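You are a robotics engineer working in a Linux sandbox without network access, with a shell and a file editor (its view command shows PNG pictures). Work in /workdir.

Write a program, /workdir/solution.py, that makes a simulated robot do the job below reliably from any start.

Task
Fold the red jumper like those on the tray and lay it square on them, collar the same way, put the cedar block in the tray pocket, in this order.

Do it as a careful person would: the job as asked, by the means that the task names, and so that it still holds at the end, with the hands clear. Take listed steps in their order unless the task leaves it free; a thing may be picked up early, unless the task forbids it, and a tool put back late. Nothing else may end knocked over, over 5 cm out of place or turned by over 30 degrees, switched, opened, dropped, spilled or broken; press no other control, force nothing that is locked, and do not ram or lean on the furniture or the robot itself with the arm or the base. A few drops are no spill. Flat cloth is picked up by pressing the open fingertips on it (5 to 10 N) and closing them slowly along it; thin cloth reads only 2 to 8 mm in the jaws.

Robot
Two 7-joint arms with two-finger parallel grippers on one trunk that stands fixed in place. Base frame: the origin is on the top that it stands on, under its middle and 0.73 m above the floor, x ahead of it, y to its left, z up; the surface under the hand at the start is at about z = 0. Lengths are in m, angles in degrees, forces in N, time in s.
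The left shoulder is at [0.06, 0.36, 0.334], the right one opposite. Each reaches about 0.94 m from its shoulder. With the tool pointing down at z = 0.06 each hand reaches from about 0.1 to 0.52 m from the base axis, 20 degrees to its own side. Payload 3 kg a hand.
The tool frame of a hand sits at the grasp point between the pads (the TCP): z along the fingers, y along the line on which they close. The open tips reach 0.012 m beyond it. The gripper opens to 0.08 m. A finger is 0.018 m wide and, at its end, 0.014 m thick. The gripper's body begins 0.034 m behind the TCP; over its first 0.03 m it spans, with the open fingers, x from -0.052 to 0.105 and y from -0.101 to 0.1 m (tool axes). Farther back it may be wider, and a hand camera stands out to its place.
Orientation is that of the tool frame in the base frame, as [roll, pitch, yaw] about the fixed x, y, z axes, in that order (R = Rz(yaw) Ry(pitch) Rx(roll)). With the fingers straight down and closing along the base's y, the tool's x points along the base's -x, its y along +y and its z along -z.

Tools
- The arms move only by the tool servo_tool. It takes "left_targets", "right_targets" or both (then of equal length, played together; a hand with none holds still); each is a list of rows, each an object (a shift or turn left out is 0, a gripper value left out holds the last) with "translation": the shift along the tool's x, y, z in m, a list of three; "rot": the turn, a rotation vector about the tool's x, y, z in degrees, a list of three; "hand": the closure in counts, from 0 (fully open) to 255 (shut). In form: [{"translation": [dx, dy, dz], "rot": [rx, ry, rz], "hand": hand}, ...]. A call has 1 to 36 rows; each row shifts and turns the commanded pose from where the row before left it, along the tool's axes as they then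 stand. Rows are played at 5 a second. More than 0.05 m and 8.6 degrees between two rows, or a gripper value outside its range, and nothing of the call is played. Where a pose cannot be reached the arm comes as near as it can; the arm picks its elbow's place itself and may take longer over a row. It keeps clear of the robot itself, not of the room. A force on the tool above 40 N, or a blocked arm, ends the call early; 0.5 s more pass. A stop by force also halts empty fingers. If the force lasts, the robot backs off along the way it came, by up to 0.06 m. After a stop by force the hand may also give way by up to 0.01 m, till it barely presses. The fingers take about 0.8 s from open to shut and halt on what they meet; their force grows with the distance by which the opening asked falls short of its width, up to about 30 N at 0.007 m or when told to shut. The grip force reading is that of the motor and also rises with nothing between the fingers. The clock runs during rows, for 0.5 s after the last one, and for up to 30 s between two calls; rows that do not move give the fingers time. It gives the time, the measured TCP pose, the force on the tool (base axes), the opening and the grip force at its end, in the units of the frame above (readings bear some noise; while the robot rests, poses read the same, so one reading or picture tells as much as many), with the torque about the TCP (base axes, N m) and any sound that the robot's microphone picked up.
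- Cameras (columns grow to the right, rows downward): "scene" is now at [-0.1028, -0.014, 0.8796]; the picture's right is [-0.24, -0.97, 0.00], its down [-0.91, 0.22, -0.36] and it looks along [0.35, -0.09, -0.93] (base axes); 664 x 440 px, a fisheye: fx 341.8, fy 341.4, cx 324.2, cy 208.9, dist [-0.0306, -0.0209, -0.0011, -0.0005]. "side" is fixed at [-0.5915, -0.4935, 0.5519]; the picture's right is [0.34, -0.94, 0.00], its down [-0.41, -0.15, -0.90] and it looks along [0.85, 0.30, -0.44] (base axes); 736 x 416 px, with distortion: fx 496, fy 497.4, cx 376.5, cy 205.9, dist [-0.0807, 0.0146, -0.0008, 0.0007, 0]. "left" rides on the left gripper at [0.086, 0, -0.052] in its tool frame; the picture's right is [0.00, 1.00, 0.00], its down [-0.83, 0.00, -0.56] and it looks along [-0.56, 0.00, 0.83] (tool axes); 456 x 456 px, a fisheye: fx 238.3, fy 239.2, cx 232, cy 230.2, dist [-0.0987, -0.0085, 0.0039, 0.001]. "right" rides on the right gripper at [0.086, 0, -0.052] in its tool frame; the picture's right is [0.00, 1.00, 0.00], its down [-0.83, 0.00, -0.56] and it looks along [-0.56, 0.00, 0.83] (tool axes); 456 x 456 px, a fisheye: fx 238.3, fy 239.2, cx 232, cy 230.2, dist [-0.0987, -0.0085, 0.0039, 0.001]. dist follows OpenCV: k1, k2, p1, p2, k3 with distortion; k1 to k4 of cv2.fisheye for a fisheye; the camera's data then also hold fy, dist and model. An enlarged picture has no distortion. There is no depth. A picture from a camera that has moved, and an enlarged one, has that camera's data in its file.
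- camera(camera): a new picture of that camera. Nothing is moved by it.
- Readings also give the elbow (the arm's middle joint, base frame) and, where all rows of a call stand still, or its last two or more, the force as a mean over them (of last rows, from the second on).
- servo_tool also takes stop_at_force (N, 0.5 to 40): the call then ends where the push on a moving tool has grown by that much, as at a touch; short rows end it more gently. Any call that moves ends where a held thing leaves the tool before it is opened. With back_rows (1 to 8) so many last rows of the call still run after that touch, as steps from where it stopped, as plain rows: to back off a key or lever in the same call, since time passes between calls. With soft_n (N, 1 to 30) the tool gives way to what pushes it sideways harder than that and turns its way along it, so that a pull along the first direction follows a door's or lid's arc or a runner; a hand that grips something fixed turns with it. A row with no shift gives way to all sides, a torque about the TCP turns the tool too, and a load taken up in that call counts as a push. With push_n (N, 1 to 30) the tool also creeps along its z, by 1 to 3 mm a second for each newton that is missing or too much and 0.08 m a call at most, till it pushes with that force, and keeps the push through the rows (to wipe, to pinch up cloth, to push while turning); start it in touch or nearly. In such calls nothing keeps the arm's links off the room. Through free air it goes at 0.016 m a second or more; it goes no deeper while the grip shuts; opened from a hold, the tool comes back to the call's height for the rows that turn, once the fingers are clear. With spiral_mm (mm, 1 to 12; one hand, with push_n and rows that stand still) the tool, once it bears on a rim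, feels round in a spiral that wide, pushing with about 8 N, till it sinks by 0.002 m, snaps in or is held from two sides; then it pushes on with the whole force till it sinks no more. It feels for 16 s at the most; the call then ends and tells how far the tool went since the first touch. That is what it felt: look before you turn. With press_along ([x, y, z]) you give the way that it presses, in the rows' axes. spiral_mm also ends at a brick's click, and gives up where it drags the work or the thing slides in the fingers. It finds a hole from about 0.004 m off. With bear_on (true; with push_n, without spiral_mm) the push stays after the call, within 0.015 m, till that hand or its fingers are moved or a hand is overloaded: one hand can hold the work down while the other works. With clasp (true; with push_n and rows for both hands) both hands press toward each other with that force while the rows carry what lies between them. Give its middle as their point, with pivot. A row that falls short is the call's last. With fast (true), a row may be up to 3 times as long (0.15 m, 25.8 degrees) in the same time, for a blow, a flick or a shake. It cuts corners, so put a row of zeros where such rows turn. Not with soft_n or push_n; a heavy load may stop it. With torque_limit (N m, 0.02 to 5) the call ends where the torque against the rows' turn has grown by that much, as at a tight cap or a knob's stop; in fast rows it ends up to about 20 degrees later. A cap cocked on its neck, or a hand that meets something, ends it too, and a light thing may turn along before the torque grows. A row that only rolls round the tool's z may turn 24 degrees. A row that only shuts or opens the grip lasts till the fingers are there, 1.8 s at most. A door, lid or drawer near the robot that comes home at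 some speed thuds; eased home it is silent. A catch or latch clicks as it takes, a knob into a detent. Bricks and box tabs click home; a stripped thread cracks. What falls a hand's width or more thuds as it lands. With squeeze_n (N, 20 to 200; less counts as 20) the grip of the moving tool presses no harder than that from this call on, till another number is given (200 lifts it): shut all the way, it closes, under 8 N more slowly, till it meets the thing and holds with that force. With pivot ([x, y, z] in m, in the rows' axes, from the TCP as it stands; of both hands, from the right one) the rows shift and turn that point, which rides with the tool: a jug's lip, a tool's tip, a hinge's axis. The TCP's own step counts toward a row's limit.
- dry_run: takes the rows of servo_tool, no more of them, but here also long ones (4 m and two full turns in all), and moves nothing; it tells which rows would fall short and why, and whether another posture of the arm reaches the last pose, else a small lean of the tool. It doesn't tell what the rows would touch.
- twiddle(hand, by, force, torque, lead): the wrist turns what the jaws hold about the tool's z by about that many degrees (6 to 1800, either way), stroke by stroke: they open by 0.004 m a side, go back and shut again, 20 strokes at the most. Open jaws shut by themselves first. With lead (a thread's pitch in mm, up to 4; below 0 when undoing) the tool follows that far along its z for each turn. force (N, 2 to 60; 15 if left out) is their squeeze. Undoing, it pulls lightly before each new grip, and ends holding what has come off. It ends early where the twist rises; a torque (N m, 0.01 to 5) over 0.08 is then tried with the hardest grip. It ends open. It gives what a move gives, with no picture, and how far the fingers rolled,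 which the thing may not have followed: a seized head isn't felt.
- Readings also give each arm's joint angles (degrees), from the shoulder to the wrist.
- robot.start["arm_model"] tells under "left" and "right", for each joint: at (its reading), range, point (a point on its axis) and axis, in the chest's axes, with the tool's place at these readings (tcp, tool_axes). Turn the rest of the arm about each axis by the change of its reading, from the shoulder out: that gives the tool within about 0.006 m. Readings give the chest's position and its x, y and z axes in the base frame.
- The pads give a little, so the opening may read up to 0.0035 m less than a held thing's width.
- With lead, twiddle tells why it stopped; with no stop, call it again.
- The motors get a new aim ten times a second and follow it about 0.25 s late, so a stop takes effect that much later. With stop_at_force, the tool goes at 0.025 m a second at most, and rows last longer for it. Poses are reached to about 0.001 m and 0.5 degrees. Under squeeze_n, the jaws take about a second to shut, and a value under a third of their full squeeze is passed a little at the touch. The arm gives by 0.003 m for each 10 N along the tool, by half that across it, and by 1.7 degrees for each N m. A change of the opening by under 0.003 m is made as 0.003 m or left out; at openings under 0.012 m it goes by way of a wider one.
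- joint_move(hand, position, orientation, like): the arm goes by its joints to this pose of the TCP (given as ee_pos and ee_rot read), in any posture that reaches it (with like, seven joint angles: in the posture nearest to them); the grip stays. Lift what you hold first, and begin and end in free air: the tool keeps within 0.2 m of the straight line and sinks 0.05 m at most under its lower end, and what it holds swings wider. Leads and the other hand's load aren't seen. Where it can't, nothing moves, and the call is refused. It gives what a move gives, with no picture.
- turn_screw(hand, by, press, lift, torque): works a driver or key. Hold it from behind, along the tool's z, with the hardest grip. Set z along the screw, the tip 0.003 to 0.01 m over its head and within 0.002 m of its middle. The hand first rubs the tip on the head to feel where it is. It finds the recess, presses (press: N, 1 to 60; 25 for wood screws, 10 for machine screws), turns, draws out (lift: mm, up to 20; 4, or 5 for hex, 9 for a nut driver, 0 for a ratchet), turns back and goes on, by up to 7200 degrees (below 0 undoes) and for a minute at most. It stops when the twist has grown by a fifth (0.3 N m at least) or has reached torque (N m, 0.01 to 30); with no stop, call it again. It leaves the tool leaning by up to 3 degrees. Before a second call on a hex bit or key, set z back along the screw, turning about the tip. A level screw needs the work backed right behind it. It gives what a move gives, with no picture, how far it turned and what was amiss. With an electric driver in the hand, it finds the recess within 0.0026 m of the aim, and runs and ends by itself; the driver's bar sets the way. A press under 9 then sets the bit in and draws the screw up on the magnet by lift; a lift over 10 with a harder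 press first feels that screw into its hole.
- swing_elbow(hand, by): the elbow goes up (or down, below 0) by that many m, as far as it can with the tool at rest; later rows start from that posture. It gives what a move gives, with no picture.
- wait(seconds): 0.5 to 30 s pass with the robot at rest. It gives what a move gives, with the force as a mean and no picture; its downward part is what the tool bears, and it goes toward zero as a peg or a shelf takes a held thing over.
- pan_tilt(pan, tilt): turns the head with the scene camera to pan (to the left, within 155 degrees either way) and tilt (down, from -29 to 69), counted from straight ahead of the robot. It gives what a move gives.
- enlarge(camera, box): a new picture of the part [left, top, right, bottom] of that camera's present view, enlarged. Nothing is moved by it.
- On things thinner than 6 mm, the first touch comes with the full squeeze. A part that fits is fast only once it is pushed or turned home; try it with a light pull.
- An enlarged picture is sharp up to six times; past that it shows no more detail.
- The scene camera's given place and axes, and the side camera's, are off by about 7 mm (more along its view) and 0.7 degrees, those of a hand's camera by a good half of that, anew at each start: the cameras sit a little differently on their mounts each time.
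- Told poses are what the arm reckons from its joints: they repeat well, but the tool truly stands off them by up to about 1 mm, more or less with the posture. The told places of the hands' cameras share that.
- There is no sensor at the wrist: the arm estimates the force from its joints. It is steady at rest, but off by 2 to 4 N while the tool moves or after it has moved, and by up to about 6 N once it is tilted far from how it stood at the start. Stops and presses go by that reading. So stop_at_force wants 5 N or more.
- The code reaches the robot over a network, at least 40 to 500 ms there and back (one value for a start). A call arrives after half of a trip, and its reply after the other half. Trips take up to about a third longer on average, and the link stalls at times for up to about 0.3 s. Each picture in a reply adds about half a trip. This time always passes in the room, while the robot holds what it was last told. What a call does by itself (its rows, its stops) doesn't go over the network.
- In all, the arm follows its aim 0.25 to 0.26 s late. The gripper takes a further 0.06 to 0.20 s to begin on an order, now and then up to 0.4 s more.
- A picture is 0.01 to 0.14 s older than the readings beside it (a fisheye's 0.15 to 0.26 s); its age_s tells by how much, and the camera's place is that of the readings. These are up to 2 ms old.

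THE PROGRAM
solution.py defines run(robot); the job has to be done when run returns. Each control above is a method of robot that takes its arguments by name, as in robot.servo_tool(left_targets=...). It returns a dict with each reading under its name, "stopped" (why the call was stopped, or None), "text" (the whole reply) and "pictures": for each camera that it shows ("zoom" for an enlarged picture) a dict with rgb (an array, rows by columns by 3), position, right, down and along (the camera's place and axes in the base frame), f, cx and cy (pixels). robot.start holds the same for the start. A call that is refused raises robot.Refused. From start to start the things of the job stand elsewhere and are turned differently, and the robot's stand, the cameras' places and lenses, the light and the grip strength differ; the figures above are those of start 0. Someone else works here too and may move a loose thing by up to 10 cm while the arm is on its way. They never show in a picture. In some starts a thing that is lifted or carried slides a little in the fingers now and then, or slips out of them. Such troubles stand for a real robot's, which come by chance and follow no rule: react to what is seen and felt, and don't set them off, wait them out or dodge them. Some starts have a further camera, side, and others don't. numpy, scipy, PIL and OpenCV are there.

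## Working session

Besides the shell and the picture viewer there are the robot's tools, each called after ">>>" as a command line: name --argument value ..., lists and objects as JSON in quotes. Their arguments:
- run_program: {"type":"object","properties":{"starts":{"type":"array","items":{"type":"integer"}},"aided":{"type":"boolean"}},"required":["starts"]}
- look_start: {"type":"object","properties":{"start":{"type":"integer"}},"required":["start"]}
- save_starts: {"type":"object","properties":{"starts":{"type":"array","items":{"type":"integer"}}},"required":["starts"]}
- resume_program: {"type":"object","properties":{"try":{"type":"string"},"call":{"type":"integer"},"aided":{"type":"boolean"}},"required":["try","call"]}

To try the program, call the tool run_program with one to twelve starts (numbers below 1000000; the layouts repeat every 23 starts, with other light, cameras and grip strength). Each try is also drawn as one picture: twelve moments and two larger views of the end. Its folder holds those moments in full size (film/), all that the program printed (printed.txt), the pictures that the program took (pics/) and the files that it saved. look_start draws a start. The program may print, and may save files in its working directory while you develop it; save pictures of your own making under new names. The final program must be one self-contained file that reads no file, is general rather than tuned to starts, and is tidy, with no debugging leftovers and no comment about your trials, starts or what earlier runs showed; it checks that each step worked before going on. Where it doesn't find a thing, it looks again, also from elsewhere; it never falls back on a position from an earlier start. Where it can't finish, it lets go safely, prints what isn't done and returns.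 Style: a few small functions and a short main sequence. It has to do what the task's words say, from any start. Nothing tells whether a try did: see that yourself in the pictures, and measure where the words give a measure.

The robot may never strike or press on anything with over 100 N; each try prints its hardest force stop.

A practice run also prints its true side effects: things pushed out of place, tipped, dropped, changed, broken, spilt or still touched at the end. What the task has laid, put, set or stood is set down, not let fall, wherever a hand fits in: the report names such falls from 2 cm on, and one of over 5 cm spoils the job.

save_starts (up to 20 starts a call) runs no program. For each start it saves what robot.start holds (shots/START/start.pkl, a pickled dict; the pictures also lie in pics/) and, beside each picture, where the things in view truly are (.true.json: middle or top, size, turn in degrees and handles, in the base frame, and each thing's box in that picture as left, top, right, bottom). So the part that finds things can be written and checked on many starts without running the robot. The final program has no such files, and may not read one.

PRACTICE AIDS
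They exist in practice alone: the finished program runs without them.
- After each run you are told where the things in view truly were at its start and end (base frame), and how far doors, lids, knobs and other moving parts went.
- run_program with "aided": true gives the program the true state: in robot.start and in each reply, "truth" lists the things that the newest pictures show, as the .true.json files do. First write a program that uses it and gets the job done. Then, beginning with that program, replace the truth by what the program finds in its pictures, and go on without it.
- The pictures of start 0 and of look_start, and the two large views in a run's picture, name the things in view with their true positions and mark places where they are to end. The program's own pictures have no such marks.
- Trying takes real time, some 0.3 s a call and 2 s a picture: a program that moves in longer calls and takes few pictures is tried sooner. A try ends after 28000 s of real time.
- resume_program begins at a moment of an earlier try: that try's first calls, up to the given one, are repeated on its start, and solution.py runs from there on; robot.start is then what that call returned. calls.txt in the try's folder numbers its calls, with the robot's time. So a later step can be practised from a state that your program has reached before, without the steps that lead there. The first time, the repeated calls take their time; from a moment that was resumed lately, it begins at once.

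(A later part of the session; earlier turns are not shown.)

View /workdir/tmp/m.png

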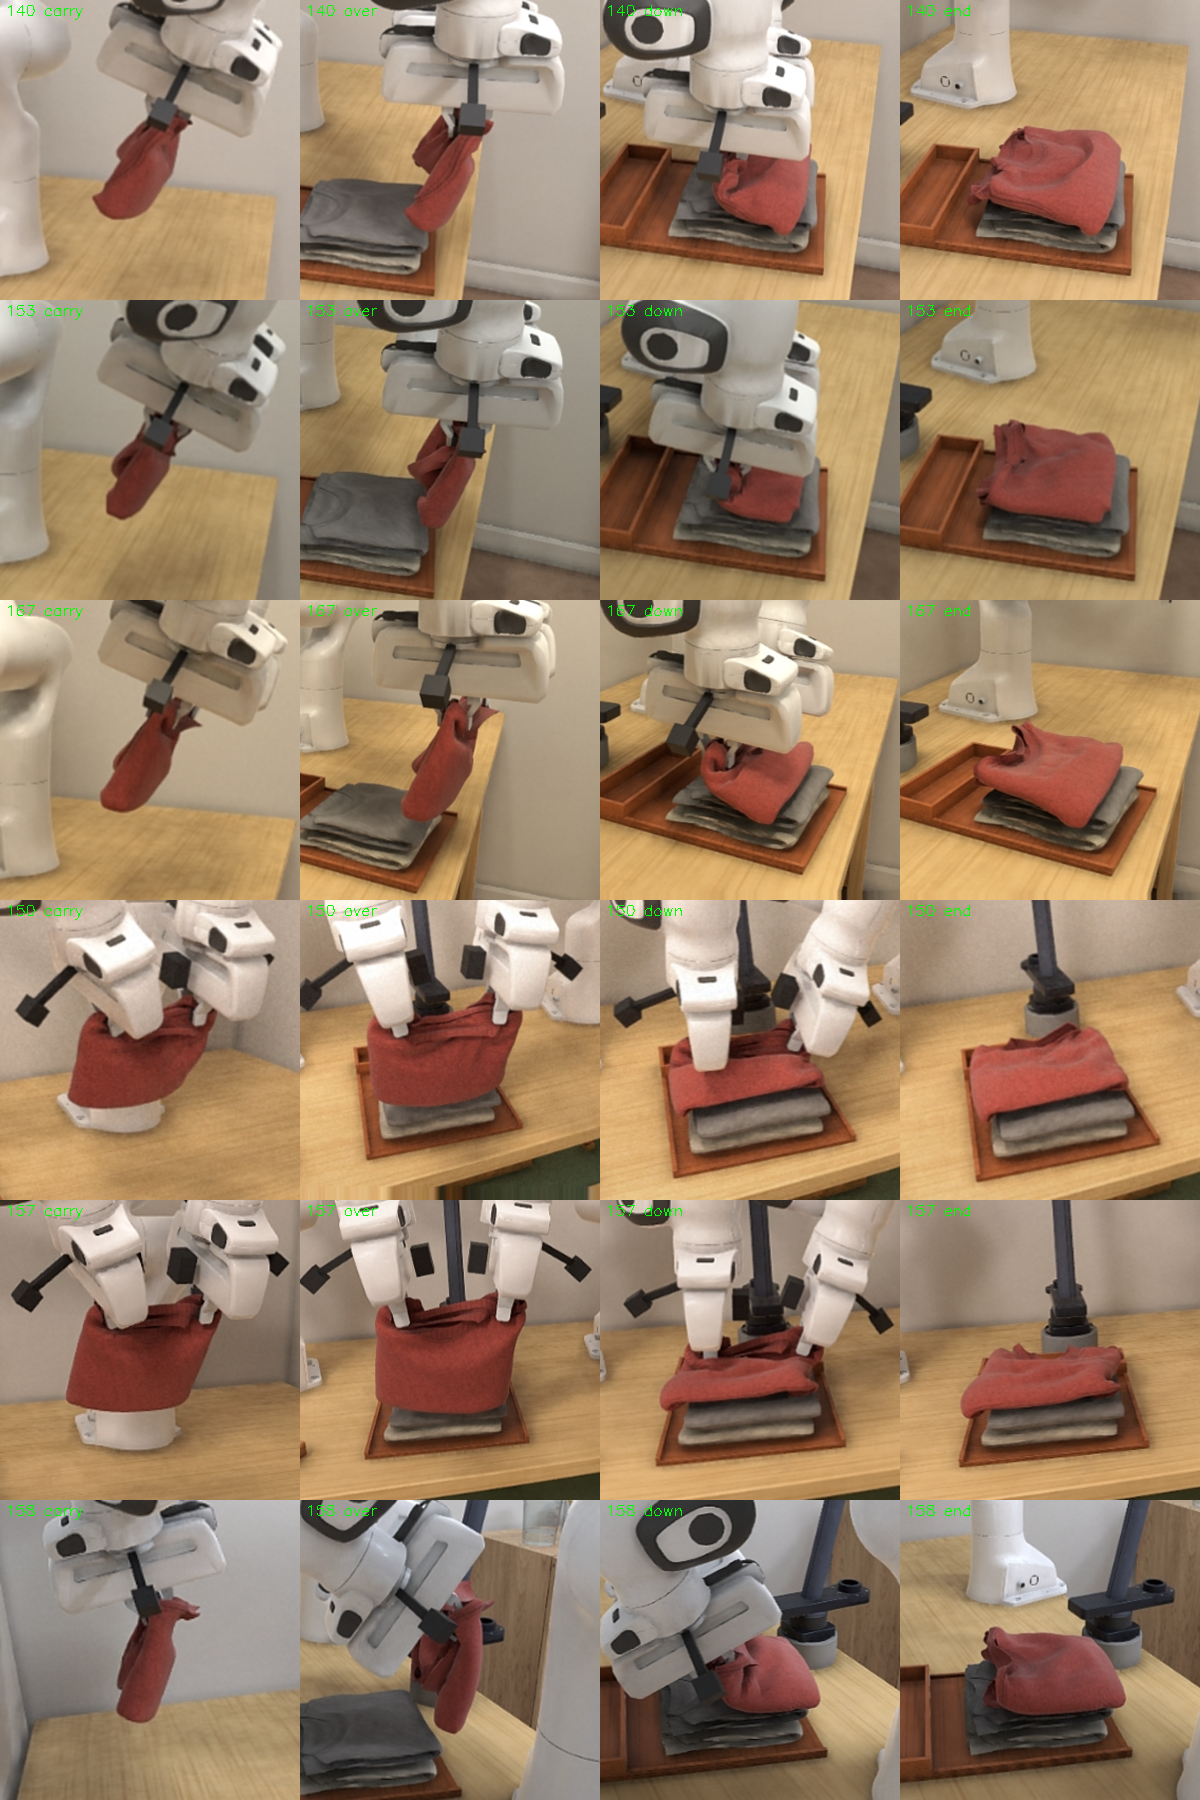

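```bash
cd /workdir; wc -l fin/*.py; cat fin/a_arms.py
```

```text
  366 fin/a_arms.py
  190 fin/b_see.py
  429 fin/c_job.py
   17 fin/make.py
 1002 total
"""Fold the red jumper, lay it on the pile in the tray, then put the cedar block in the tray's pocket.

The jumper is hung up by one cuff, stretched between both and laid down doubled, front outward. Its hem is brought
level with the collar, the sleeves are folded over it, and the bundle is turned over onto the pile by its collar end.
All places are in the base frame, mirrored so that the jumper and the "near" arm are at positive y.
"""
import time, pickle, os, traceback  #dbg
from contextlib import suppress

import cv2
import numpy as np
from scipy import ndimage
from scipy.spatial.transform import Rotation as Rot
np.set_printoptions(suppress=True)  #dbg
START = int(os.getcwd().split('start')[-1].split('_')[0]) if 'start' in os.getcwd() else 0  #dbg
K = START // 23  #dbg
def log(*a):  #dbg
    with open('log.txt', 'a') as f: print(*[np.round(x, 3) if isinstance(x, (float, np.ndarray, np.floating)) else x for x in a], file=f)  #dbg

NEAR, FAR = HANDS = ("near", "far")
SIDE = {NEAR: 1, FAR: -1}
HOME = {NEAR: np.array([0.36, 0.64, 0.24, 0, 0, 0]), FAR: np.array([0.4, -0.28, 0.24, 70, 0, 0])}
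AWAY = {NEAR: HOME[NEAR], FAR: np.array([0.28, -0.66, 0.3, 0, 0, 0])}
UP = np.array([0, 0, 1.0, 0, 0, 0])
TOOL_DOWN = np.diag([-1.0, 1.0, -1.0])
CAMERA_AT = np.array([0.086, 0.0, -0.052])
PALM = np.array([[x, y, -0.034] for x in (-0.035, 0.035) for y in (-0.105, -0.05, 0.05, 0.105)] + [[-0.052, 0, -0.034], [0.11, 0, -0.036]])
WRIST_BACK, WRIST_ASIDE, UPPER_ARM, FOREARM = 0.207, 0.088, 0.3266, 0.3928
EASY_REACH, FULL_REACH, ELBOW_BACK = (0.257, 0.69), (0.21, 0.71), 1.88
BASE_CLEAR, WALL_CLEAR = 0.195, 0.075

BLOCK, BLOCK_GRIP = np.array([0.07, 0.032]), 0.018
TRAY_WIDTH, TRAY_LENGTH, POCKET_IN, POCKET_FLOOR, POCKET_RIM = 0.23, 0.32, 0.039, 0.006, 0.03
PILE_TOP, PILE_WIDEST = 0.057, 0.042
HANG_HEIGHT = 0.78

CELL = 0.002
GRID = np.mgrid[-0.2:0.8:CELL, -1:1:CELL].transpose(1, 2, 0)


class Trouble(Exception):
    """A step didn't come out as it should."""


def expect(condition, otherwise):
    if not condition:
        raise Trouble(otherwise)


def other(hand):
    return FAR if hand == NEAR else NEAR


def unit(v):
    return np.asarray(v, float) / (np.linalg.norm(v, axis=-1, keepdims=True) + 1e-12)


def heading(v):
    return np.degrees(np.arctan2(v[1], v[0]))


def toward(angle):
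    return np.array([np.cos(np.radians(angle)), np.sin(np.radians(angle))])


def wrap(angle):
    return (angle + 180) % 360 - 180


def counts(width):
    return int(round(255 * (1 - width / 0.08)))


def pose(xy, z, yaw, lean=(0, 0)):
    """x, y, z, the yaw that the hand's camera faces, and the lean of the fingertips in x and y."""
    return np.array([xy[0], xy[1], z, yaw, lean[0], lean[1]], float)


def rotation(p):
    lean = Rot.from_rotvec([p[5], -p[4], 0], degrees=True)
    return (lean * Rot.from_euler("z", p[3], degrees=True)).as_matrix() @ TOOL_DOWN


def palm(p, leans):
    """The corners of the gripper's body at this pose, for each of the leans."""
    tilts = Rot.from_rotvec(leans @ [[0, -1, 0], [1, 0, 0]], degrees=True).as_matrix()
    return p[:3] + (tilts @ rotation(pose(p, 0, p[3])) @ PALM.T).transpose(0, 2, 1)


def view(xy, height, yaw, lean=20):
    """The pose that puts a hand's camera over this place, with the fingers out of its way."""
    p = pose(xy, height, yaw, -lean * toward(yaw))
    p[:3] -= rotation(p) @ CAMERA_AT
    return p


class Arms:
    """The robot's two arms and their cameras."""

    def __init__(self, robot):
        self.robot, self.now = robot, robot.start
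        self.wall, self.ground, self.reach = 0.6, lambda xy: 0.0, EASY_REACH
        self.shut, self.free = dict.fromkeys(HANDS, False), dict(HOME)
        self.n = 0  #dbg
        self.face(1)

    def face(self, side):
        """Call the left arm (1) or the right arm (-1) the near one."""
        self.mirror = np.array([1.0, side, 1.0])
        self.name = dict(zip(HANDS[::side], ("left", "right")))
        feet = {h: self.robot.start["arm_model"][self.name[h]]["point"][0] for h in HANDS}
        self.shoulder = {h: (np.array([*feet[h][:2], 0]) + self.now["chest position"]) * self.mirror for h in HANDS}
        self.aim = dict(HOME)
        self.aim = {h: self.measured(h) for h in HANDS}

    def call(self, name, **arguments):
        t = time.time()  #dbg
        self.n += 1  #dbg
        try:
            reply = getattr(self.robot, name)(**arguments)
        except self.robot.Refused as refusal:
            log(f"[{self.n}] {name} REFUSED {refusal}")  #dbg
            raise Trouble(str(refusal))
        if "left_ee_pos" in reply:
            self.now = reply
        extra = [l for l in reply['text'].split('\n') if l.split(':')[0] not in self.robot.start and not any(k in l for k in ('joints allow', 'mean force', 'so far', 'stopped in'))] if name not in ('camera', 'enlarge') else ''  #dbg
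        if name not in ('camera', 'enlarge'): log(f"[{self.n}] {name} real {time.time()-t:.0f} sim {reply.get('time')} {str(reply.get('stopped') or '')[:110]} {str(extra or '')[:260]}")  #dbg
        return reply

    def show(self, h):  #dbg
        r, n = self.now, self.name[h]  #dbg
        log('   ', h, self.at(h), self.aim[h][3:].round(), 'F', r[n+'_force'], 'w', str(r[n+'_gripper_width']), 'q', np.round(r[n+'_joint angles']).astype(int).tolist(), 'elb', np.round(self.mirror * r[n+'_elbow'], 2), 'ELBOWBACK' * (r[n+'_elbow'][0] < -0.07))  #dbg
#dbg
    def truth(self, name='red jumper'):  #dbg
        for x in self.now.get('truth') or []:  #dbg
            if x['name'] == name: return {k: np.array(v) * self.mirror if k in ('centre', 'top', 'own_corners', 'neck', 'corners') else v * self.mirror[1] if k == 'yaw' else v for k, v in x.items()}  #dbg
#dbg
    def tr(self):  #dbg
        t = self.truth()  #dbg
        if t: log('    T', *[np.round(t[k], 3).tolist() for k in ('own_corners', 'neck', 'lies_open', 'top_z')])  #dbg
#dbg
    def shot(self, tag, point=None, half=0.25, camera='scene'):  #dbg
        camera = self.name.get(camera, camera)  #dbg
        if camera not in self.robot.start['pictures']: return  #dbg
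        if point is None:  #dbg
            pic = self.call('camera', camera=camera)['pictures'][camera]  #dbg
        else:  #dbg
            pic = self.seen[camera]; u, v = project(pic, point); h = pic['f'] * half / np.linalg.norm(np.array(point) - pic['position']); H, W = pic['rgb'].shape[:2]  #dbg
            pic = self.call('enlarge', camera=camera, box=[int(x) for x in (max(u - h, 0), max(v - h, 0), min(u + h, W), min(v + h, H))])['pictures']['zoom']  #dbg
        pic = self.keep(pic, tag)  #dbg
        if point is None: self.seen[camera] = pic  #dbg
#dbg
    seen = {}  #dbg
    def keep(self, pic, tag):  #dbg
        pic = {**pic, **{k: np.array(pic[k]) * self.mirror for k in ("position", "right", "down", "along")}}  #dbg
        pic['truth'] = self.truth(); pic['all'] = {x['name']: self.truth(x['name']) for x in self.now.get('truth') or []}  #dbg
        pickle.dump(pic, open(f'{self.n:03d}_{tag}.pkl', 'wb'))  #dbg
        return pic  #dbg
#dbg
    tag = 'pic'  #dbg
    def snap(self, hand):
        pic = self.call("camera", camera=self.name[hand])["pictures"][self.name[hand]]
        self.seen[self.name[hand]] = self.keep(pic, self.tag); self.tr()  #dbg
        return {**pic, **{k: np.array(pic[k]) * self.mirror for k in ("position", "right", "down", "along")}}

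    def at(self, hand):
        return self.mirror * self.now[self.name[hand] + "_ee_pos"]

    def mirrored(self, axes):
        return axes * np.outer(self.mirror, self.mirror)

    def axes(self, hand):
        return self.mirrored(Rot.from_euler("xyz", self.now[self.name[hand] + "_ee_rot"], degrees=True).as_matrix())

    def width(self, hand):
        return self.now[self.name[hand] + "_gripper_width"]

    def has_cloth(self, hand):
        return 0.001 < self.width(hand) < 0.02

    def measured(self, hand):
        axes = self.axes(hand)
        lean = np.degrees(np.arccos(np.clip(-axes[2, 2], -1, 1))) * unit(axes[:2, 2])
        upright = rotation(pose((0, 0), 0, 0, lean)).T @ axes
        yaw = self.aim[hand][3] + wrap(-heading(upright[:, 0]) - self.aim[hand][3])
        return pose(self.at(hand), self.at(hand)[2], yaw, lean)

    def outward(self, hand, xy):
        return unit(np.asarray(xy)[:2] - self.shoulder[hand][:2])

    def inside(self, xy):
        """That place, or the nearest one that is clear of the arms' bases and the wall."""
        return np.array([np.clip(xy[0], BASE_CLEAR, self.wall - WALL_CLEAR), xy[1]])

    def strain(self, hand, p, leans):
        """For each lean, by how much the arm is folded, stretched, tipped back or out toward the wall too far."""
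        size = np.radians(np.linalg.norm(leans, axis=1, keepdims=True))
        tips = np.hstack([np.sin(size) * unit(leans), -np.cos(size)])
        back = np.r_[-self.outward(hand, p), 0]
        wrist = p[:3] - WRIST_BACK * tips + WRIST_ASIDE * unit(back - (tips @ back)[:, None] * tips)
        reach = np.linalg.norm(wrist - self.shoulder[hand], axis=1)
        rise = np.arcsin((wrist[:, 2] - self.shoulder[hand][2]) / reach)
        rise += np.arccos(np.clip((UPPER_ARM ** 2 + reach ** 2 - FOREARM ** 2) / (2 * UPPER_ARM * reach), -1, 1))
        front = np.maximum(palm(p, leans)[..., 0].max(1), p[0] - 0.26 * tips[:, 0] + 0.06)
        return np.max([self.reach[0] - reach, reach - self.reach[1], 0.2 * (rise - ELBOW_BACK), front - self.wall, 0 * reach], axis=0)

    def eased(self, hand, p):
        """The pose, leant toward or away from the shoulder just enough to be in easy reach."""
        more = np.arange(-60, 65, 0.5)
        leans = p[4:] + more[:, None] * self.outward(hand, p)
        return np.r_[p[:4], leans[np.argmin(np.abs(more) + 1e4 * self.strain(hand, p, leans))]]

    def clear(self, hand, p, leans, margin):
        """For each lean, whether the pose is in easy reach with the gripper's body this far above tray and pile."""
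        corners = palm(p, leans)
        return (self.strain(hand, p, leans) < 0.002) & (corners[..., 2] > self.ground(corners[..., :2]) + margin).all(1)

    def stance(self, hand, xy, z, yaw, flips=(0, 180, -180)):
        """A pose in reach and clear of the tray, with level fingertips that close as nearly across this yaw as can be."""
        for turn in sorted(range(-90, 91, 5), key=abs):
            for flip in flips:
                p = pose(xy, z, yaw + turn + flip)
                if -200 < SIDE[hand] * (p[3] - heading(self.outward(hand, xy))) < 110:
                    leans = np.array(sorted(range(-35, 16), key=abs))[:, None] * toward(p[3])
                    good = self.clear(hand, p, leans, 0.012)
                    if good.any():
                        return np.r_[p[:4], leans[np.argmax(good)]]
        raise Trouble(f"the {self.name[hand]} hand can't reach {np.round(xy * self.mirror[:2], 2)}")

    def above(self, hand, xy):
        """An easy pose high above this place, or as near to that as the robot's body and the wall allow."""
        xy = np.clip(xy[0], 0.27, self.wall - 0.17), xy[1]
        return self.eased(hand, pose(xy, 0.2, heading(self.outward(hand, (0.4, xy[1])))))

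    def go(self, hand, p):
        """Take an empty hand through free air to a pose, elbow up; near the wall it keeps to straight lines."""
        def inboard(q):
            return self.eased(hand, pose((self.wall - 0.2, q[1]), max(q[2], 0.2), q[3]) if q[0] > self.wall - 0.17 else q)
        if np.allclose(self.aim[hand][:4], p[:4], atol=0.01):
            return
        if self.aim[hand][0] > self.wall - 0.17:
            self.move({hand: [inboard(self.aim[hand])]})
        via = inboard(p)
        ends = [self.aim[hand][:2] - self.shoulder[hand][:2], via[:2] - self.shoulder[hand][:2]]
        arc = np.linspace(*np.linalg.norm(ends, axis=1)) * toward(np.linspace(*map(heading, ends)))[0]
        if self.shoulder[hand][0] + arc.max() > self.wall - 0.16:
            self.move({hand: [via]})
        swing, reach = heading(self.outward(hand, via)), np.linalg.norm(via[:2] - self.shoulder[hand][:2])
        like = [-SIDE[hand] * swing, 90 * (reach - 0.2 - via[2]), 0, 120, 0, 55, SIDE[hand] * (via[3] - swing)]
        turn = Rot.from_matrix(self.mirrored(rotation(via))).as_euler("xyz", degrees=True)
        try:
            self.call("joint_move", hand=self.name[hand], position=(via[:3] * self.mirror).tolist(),
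                      orientation=turn.tolist(), like=[float(v) for v in like])
        except Trouble:
            return self.move({hand: [p]})
        self.aim[hand] = via
        self.show(hand)  #dbg
        self.check([hand])
        if p[0] > via[0]:
            self.move({hand: [p]})

    def short(self, hands):
        return max(np.linalg.norm(self.at(h) - self.aim[h][:3]) for h in hands)

    def check(self, hands):
        short = self.short(hands)
        if self.now["stopped"] or short > 0.01:
            self.aim.update({h: self.measured(h) for h in hands})
            log('SHORT', short)  #dbg
            expect(short < 0.04, self.now["stopped"] or "a hand fell short")

    def path(self, ways, speed):
        """Way points of each hand, turned into poses a fifth of a second apart."""
        start, steps = {h: self.measured(h) for h in ways}, {h: [] for h in ways}
        for ends in zip(*[zip([start[h]] + w[:-1], w) for h, w in ways.items()]):
            legs = np.array([[self.eased(h, p) for p in np.linspace(a, b, 25)] for h, (a, b) in zip(ways, ends)])
            legs[:, 0] = [([start[h]] + steps[h])[-1] for h in ways]
            gaps = np.diff(legs, axis=1)
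            cost = np.maximum(np.linalg.norm(gaps[..., :3], axis=2) * 5 / speed, np.linalg.norm(gaps[..., 3:], axis=2) / 7.5)
            clock = np.r_[0, np.cumsum(cost.max(0) + 1e-6)]
            ticks = np.linspace(0, clock[-1], int(np.ceil(clock[-1])) + 1)[1:]
            for h, leg in zip(ways, legs):
                steps[h] += list(np.array([np.interp(ticks, clock, c) for c in leg.T]).T)
        return {h: [*s[:-1], 0.4 * ([start[h]] + s)[-2] + 0.6 * s[-1], s[-1]] for h, s in steps.items()}

    def rows(self, hand, poses):
        here, axes, rows = self.at(hand), self.axes(hand), []
        for p in poses:
            then = rotation(p)
            rows.append({"translation": (axes.T @ (p[:3] - here) * self.mirror).tolist(),
                         "rot": Rot.from_matrix(self.mirrored(axes.T @ then)).as_rotvec(degrees=True).tolist()})
            here, axes = p[:3], then
        return rows

    def reaches(self, hand, way):
        steps = self.path({hand: way}, 0.23)[hand]
        rows = self.rows(hand, steps[::-(len(steps) // 36 + 1)][::-1])
        return "every row is in reach" in self.call("dry_run", **{self.name[hand] + "_targets": rows})["text"]

    def play(self, rows, **options):
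        """Play the rows, and tell whether they ran to their end."""
        self.shut.update({h: row["hand"] == 255 for h in rows for row in rows[h] if "hand" in row})
        for first in range(0, max(map(len, rows.values())), 36):
            self.call("servo_tool", **{self.name[h] + "_targets": r[first:first + 36] for h, r in rows.items()}, **options)
            if self.now["stopped"] or "out of reach" in self.now["text"]:
                break
        for h in rows: self.show(h)  #dbg
        return not self.now["stopped"]

    def move(self, ways, speed=0.23, opening=None, rest=0, retries=2):
        """Take the hands through their way points together; arms that get stuck raise their elbows and go on."""
        steps = self.path(ways, speed)
        rows = {h: self.rows(h, s + s[-1:] * rest) for h, s in steps.items()}
        for h in ways:
            self.aim[h] = steps[h][-1]
            if opening is not None:
                rows[h][0]["hand"] = counts(opening)
        if self.play(rows) and retries and self.short(ways) > 0.02:
            done = np.argmin(sum(np.linalg.norm(np.array(s)[:-1, :3] - self.at(h), axis=1) for h, s in steps.items()))
            log('STUCK', done, len(rows[h]))  #dbg
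            for h in ways:
                self.mind_elbow(h, 0)
            return self.move({h: s[done + 1:] for h, s in steps.items()}, speed, retries=retries - 1)
        self.check(ways)
        for h in ways:
            self.mind_elbow(h, 0.11)

    def together(self, *pairs, **options):
        self.move({h: [pair[h] for pair in pairs] for h in HANDS}, **options)

    def feel(self, ends, speed=0.025):
        """Move slowly till the hands meet resistance, and tell whether they came all the way."""
        free = self.play({h: self.rows(h, s) for h, s in self.path({h: [p] for h, p in ends.items()}, speed).items()}, stop_at_force=7)
        self.aim.update({h: self.measured(h) for h in ends})
        return free

    def mind_elbow(self, hand, drift):
        """Bring the elbow back up if it has drifted this far sideways."""
        ahead = self.outward(hand, self.at(hand) - WRIST_BACK * self.axes(hand)[:, 2])
        elbow = self.mirror * self.now[self.name[hand] + "_elbow"] - self.shoulder[hand]
        if abs(ahead[0] * elbow[1] - ahead[1] * elbow[0]) > drift and self.reach == EASY_REACH:
            with suppress(Trouble):
                self.call("swing_elbow", hand=self.name[hand], by=0.25)
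            self.show(hand)  #dbg

    def fingers(self, hands, width):
        self.play({h: [{"hand": counts(width)}] for h in hands})

    def let_go(self, hands, width=0.03, rise=0.09):
        self.fingers(hands, width)
        self.move({h: [self.aim[h] + rise * UP] for h in hands})

    def put_down(self):
        """Set whatever the hands hold down on a free place, and draw them back."""
        for hand in (FAR, NEAR):
            with suppress(Trouble):
                if self.shut[hand] and self.width(hand) > (0.001 if hand == NEAR else 0.02):
                    here = self.aim[hand]
                    low = pose(self.free[hand], BLOCK_GRIP, here[3], here[4:])
                    self.move({hand: [here + max(0.2 - here[2], 0) * UP, low + 0.18 * UP, low + 0.04 * UP]})
                    self.feel({hand: low})
            with suppress(Trouble):
                self.fingers([hand], min(self.width(hand) + 0.03, 0.08))
                here, apart = self.aim[hand], max(0.3 - np.linalg.norm(self.at(NEAR) - self.at(FAR)), 0)
                if here[2] < 0.18:
                    self.move({hand: [here + 0.05 * UP, self.above(hand, here[:2] + (0, SIDE[hand] * apart))]})
```

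```bash
cd /workdir; cat fin/b_see.py
```

```text
class Frame:
    """Axes on the table: v runs along, u runs across toward the near arm's side."""

    def __init__(self, origin, along):
        self.origin, self.along = np.array(origin), unit(along)
        self.side = self.along[::-1] * (-1, 1) * np.sign(self.along[0])
        self.turn = heading(self.side) - 90

    def at(self, u, v):
        return self.origin + u * self.side + v * self.along

    def of(self, points):
        return (points - self.origin) @ np.array([self.side, self.along]).T


def project(pic, points):
    """Where points show in a fisheye picture."""
    x, y, z = [(np.asarray(points) - pic["position"]) @ pic[axis] for axis in ("right", "down", "along")]
    r = np.hypot(x, y) + 1e-12
    angle = np.arctan2(r, z)
    spread = np.where(angle < 1.3, angle * np.polyval(np.r_[pic["dist"][3::-1], 1], angle ** 2), 100) / r if pic.get('model') == 'fisheye' else np.where(angle < 1.3, np.tan(angle), 100) / r  #dbg
    if False:  #dbg
      \spread = np.where(angle < 1.3, angle * np.polyval(np.r_[pic["dist"][3::-1], 1], angle ** 2), 100) / r
    return np.stack([pic["cx"] + pic["f"] * x * spread, pic["cy"] + pic.get("fy", pic["f"]) * y * spread], -1)


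def largest(mask):
    n, labels, stats, _ = cv2.connectedComponentsWithStats(ndimage.binary_opening(mask, np.ones((3, 3))).astype(np.uint8))
    return labels == 1 + np.argmax(stats[1:, 4]) if n > 1 else labels > 0


def span(values):
    expect(len(values) > 10, "too little of it is seen")
    return np.percentile(values, [0.5, 99.5])


class Sight:
    """A picture as it would look from straight above the height z, sorted by colour against the table's wood."""

    def __init__(self, pic, z=0.003):
        pixels = project(pic, np.dstack([GRID, np.full(GRID.shape[:2], z)])).astype(np.float32)
        rgb = cv2.remap(pic["rgb"], pixels[..., 0], pixels[..., 1], cv2.INTER_LINEAR)
        self.rgb = rgb  #dbg
        seen = rgb.max(-1) > 12
        r, g, b = np.log(cv2.GaussianBlur(rgb.astype(np.float32), (0, 0), 0.8) + 4).transpose(2, 0, 1)
        self.distance = np.linalg.norm(GRID - pic["position"][:2], axis=-1)
        sample = seen & (g - b > 0.25) & (r - g > 0.05) & (r - g < g - b) & (self.distance < 0.4)
        expect(sample.any(), "the table isn't in view")
        red, yellow, light = [c - np.median(c[sample]) for c in (r - g, g - b, g)]
        self.light, warm = light, red - 0.3 * yellow + 0.13 * np.minimum(light, 0)
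        self.warm, self.yellow = warm, yellow  #dbg
        self.cedar = seen & (warm > 0.045) & (warm < 0.185) & (yellow > -0.22)
        self.wood = seen & (np.abs(red) < 0.2) & (yellow > -0.15) & (light > -0.45)
        self.grey = seen & (red < 0) & (yellow < -0.17)
        self.red = seen & (red - yellow > 0.42) & (red > 0.25) & (yellow < -0.08)
        self.brown = seen & (red > 0.17) & (light < -0.25) & ~self.red


class Cloth:
    """The red jumper's outline at the height z."""

    def __init__(self, pic, z=0.003):
        sight = Sight(pic, z)
        self.pic, self.light = pic, sight.light
        self.mask = ndimage.binary_fill_holes(largest(ndimage.binary_closing(sight.red, np.ones((3, 3)))))
        self.points = GRID[self.mask]
        expect(len(self.points) * CELL ** 2 > 0.003, "the red jumper isn't in view")

    def tip(self):
        """A place on the narrow end that sticks out most from the heap, and the heading from it into the cloth."""
        depth = cv2.distanceTransform(self.mask.astype(np.uint8), cv2.DIST_L2, 5)
        full = cv2.GaussianBlur(self.mask.astype(np.float32), (0, 0), 0.015 / CELL)[self.mask]
        tip = self.points[np.argmax(np.linalg.norm(self.points - GRID[depth > 0.9 * depth.max()].mean(0), axis=1) - 0.1 * full)]
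        inward = unit(self.points[np.linalg.norm(self.points - tip, axis=1) < 0.04].mean(0) - tip)
        return tip + 0.008 * inward, heading(inward)

    def cuff(self, way):
        """The middle of the end that reaches farthest that way, and the heading from it along the sleeve."""
        reach = self.points @ way
        gap = np.linalg.norm(self.points - self.points[reach > reach.max() - 0.002].mean(0), axis=1)
        expect(gap.max() > 0.11, "no sleeve is in view")
        inward = unit(self.points[(gap > 0.06) & (gap < 0.11)].mean(0) - self.points[gap < 0.06].mean(0))
        depth = self.points[gap < 0.08] @ inward
        return self.points[gap < 0.08][depth < depth.min() + 0.03].mean(0), heading(inward)

    def body(self, f):
        """The frame on the middle of the fold, the doubled body's length at either side and its width at the far end."""
        for _ in range(2):
            u, v = f.of(self.points).T
            folds, tops = np.array([span(v[np.abs(u - at) < 0.015]) for at in (-0.06, 0.06)]).T
            sides = span(u[(v > tops.mean() - 0.035) & (np.abs(u) < 0.19)])
            f = Frame(f.at(sides.mean(), folds.mean()), f.along - f.side * (folds[1] - folds[0]) / 0.12)
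        return f, tops - folds, np.ptp(sides)

    def lines(self, f, origin=(0, 0)):
        """How much darker than its surroundings each cell is, and its u and v."""
        return cv2.GaussianBlur(self.light, (0, 0), 3) - cv2.GaussianBlur(self.light, (0, 0), 0.7), *np.moveaxis(f.of(GRID) - origin, -1, 0)

    def shoulders_show(self, f):
        """Whether the sloping lines of the shoulders show on the doubled body."""
        dark, u, v = self.lines(f)
        rows = ((v + 0.45 * np.abs(u)) / CELL).astype(int)
        contrast = [np.ptp(ndimage.mean(dark, rows * (np.abs(u - at) < 0.028), range(71, 94))) for at in (-0.085, 0.085)]
        log('shoulders', np.array(contrast))  #dbg
        return sum(contrast) > 0.11


def oblongs(mask):
    """The middle, the two sides (the longer first) and the heading of each patch that is a rectangle."""
    labels, _ = ndimage.label(ndimage.binary_opening(mask, np.ones((5, 5))))
    for label, part in enumerate(ndimage.find_objects(labels), 1):
        points = GRID[part][ndimage.binary_fill_holes(labels[part] == label)]
        middle, size, angle = cv2.minAreaRect(points.astype(np.float32))
        if len(points) * CELL ** 2 > 0.75 * np.prod(np.add(size, CELL)):
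            yield middle, np.sort(size)[::-1], angle + 90 * (size[0] < size[1])


def find_block(pic, table):
    """The pose at which the cedar block is gripped, with its heading as the yaw: on the table, tray or pile."""
    for floor, level, darkest in ((0, 0.011, -1.0), (POCKET_FLOOR, 0.02, -0.5), (table.top, 0.02, -0.5)):
        sight = Sight(pic, floor + level)
        fits = [(np.abs(size - BLOCK - 0.005).max(), *middle, angle)
                for middle, size, angle in oblongs(sight.cedar & (sight.light > darkest) & (sight.distance < 0.42) & (GRID[..., 0] < table.edge))
                if (np.abs(size - BLOCK - 0.009) < 0.016).all() and table.on_pile(middle) == (floor == table.top)]
        log('block', floor, np.array(sorted(fits)[:2]))  #dbg
        if fits:
            return pose(min(fits)[1:3], floor + BLOCK_GRIP, min(fits)[3])
    raise Trouble("the cedar block isn't in view")


def find_tray(pic):
    """The frame in the middle of the tray's pocket, whose v runs toward the pile."""
    points = GRID[largest(Sight(pic, POCKET_RIM).brown)]
    expect(len(points) * CELL ** 2 > 0.012, "the tray isn't in view")
    middle, size, angle = cv2.minAreaRect(points.astype(np.float32))
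    along = toward(angle + 90 * (abs(size[0] - TRAY_WIDTH) < abs(size[1] - TRAY_WIDTH)))
    f = Frame(middle, along * np.sign((middle - points.mean(0)) @ along))
    u, v = f.of(points).T
    sides = span(u[v < span(v)[0] + 0.06])
    expect(abs(np.ptp(sides) - TRAY_WIDTH) < 0.025, "the tray's pocket isn't in full view")
    return Frame(f.at(sides.mean(), span(v)[0] + POCKET_IN), f.along)


class Table:
    """The table's far edge, the tray and the pile on it."""

    def __init__(self, pic):
        self.tray, sight = find_tray(pic), Sight(pic, PILE_WIDEST)
        self.edge = span(GRID[largest(Sight(pic).wood).sum(1) > 0.1 / CELL, 0, 0])[1]
        top = largest(sight.grey & (np.abs(self.tray.of(GRID) - (0, 0.17)) < (0.11, 0.125)).all(-1))
        uv = self.tray.of(GRID[top])
        spans = np.array([span(c) for c in uv.T])
        self.spot, self.size = spans.mean(1), np.ptp(spans, axis=1) + 0.008
        expect(self.size.min() > 0.14, "the pile isn't in view")
        self.neckline = min((-1, 1), key=lambda end: sight.light[top][(np.abs(uv - self.spot - (0, 0.045 * end)) < 0.03).all(1)].mean())
        side = np.array([self.tray.at(TRAY_WIDTH / 2, v - POCKET_IN) for v in np.linspace(0, TRAY_LENGTH, 9)])
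        self.rim = side[side[:, 0] >= min(0.22, side[:, 0].max()), 1].max()
        self.ahead, self.top = np.sign(self.pile().along[0]), PILE_TOP
        x = min(self.edge - 0.055, 0.38)
        side = np.array([self.tray.at(-TRAY_WIDTH / 2, v - POCKET_IN) for v in np.linspace(0, TRAY_LENGTH, 9)])
        self.park = np.array([x, max(side[np.argmin(np.abs(side[:, 0] - x)), 1] - 0.12, -0.35)])

    def pile(self):
        """The frame in the middle of the pile, whose v runs toward the collar."""
        return Frame(self.tray.at(*self.spot), self.tray.along * self.neckline)

    def on_pile(self, xy, margin=0.0):
        return (np.abs(self.pile().of(xy)) < self.size / 2 + margin).all(-1)

    def in_pocket(self, xy):
        return (np.abs(self.tray.of(xy)) < (0.085, 0.022)).all()

    def ground(self, xy):
        on_tray = (np.abs(self.tray.of(xy) - (0, TRAY_LENGTH / 2 - POCKET_IN)) < np.array([TRAY_WIDTH, TRAY_LENGTH]) / 2 + 0.01).all(-1)
        return np.where(self.on_pile(xy, 0.01), self.top, POCKET_RIM * on_tray)


def search(b, hand, xy, find, height=0.42, yaw=None):
    """Look down at a place, and from round about it if need be, till find() makes sense of a picture."""
    b.go(other(hand), HOME[other(hand)])
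    for left, shift in zip((3, 2, 1, 0), ((0, 0), (0.08, 0.05), (0, -0.2), (0, 0.2))):
        b.go(hand, view(np.add(xy, shift), height, 90 * (hand == FAR) if yaw is None else yaw))
        try:
            return find(b.snap(hand))
        except Trouble:
            log('NOT FOUND', traceback.format_exc()[-200:])  #dbg
            if not left:
                raise
```

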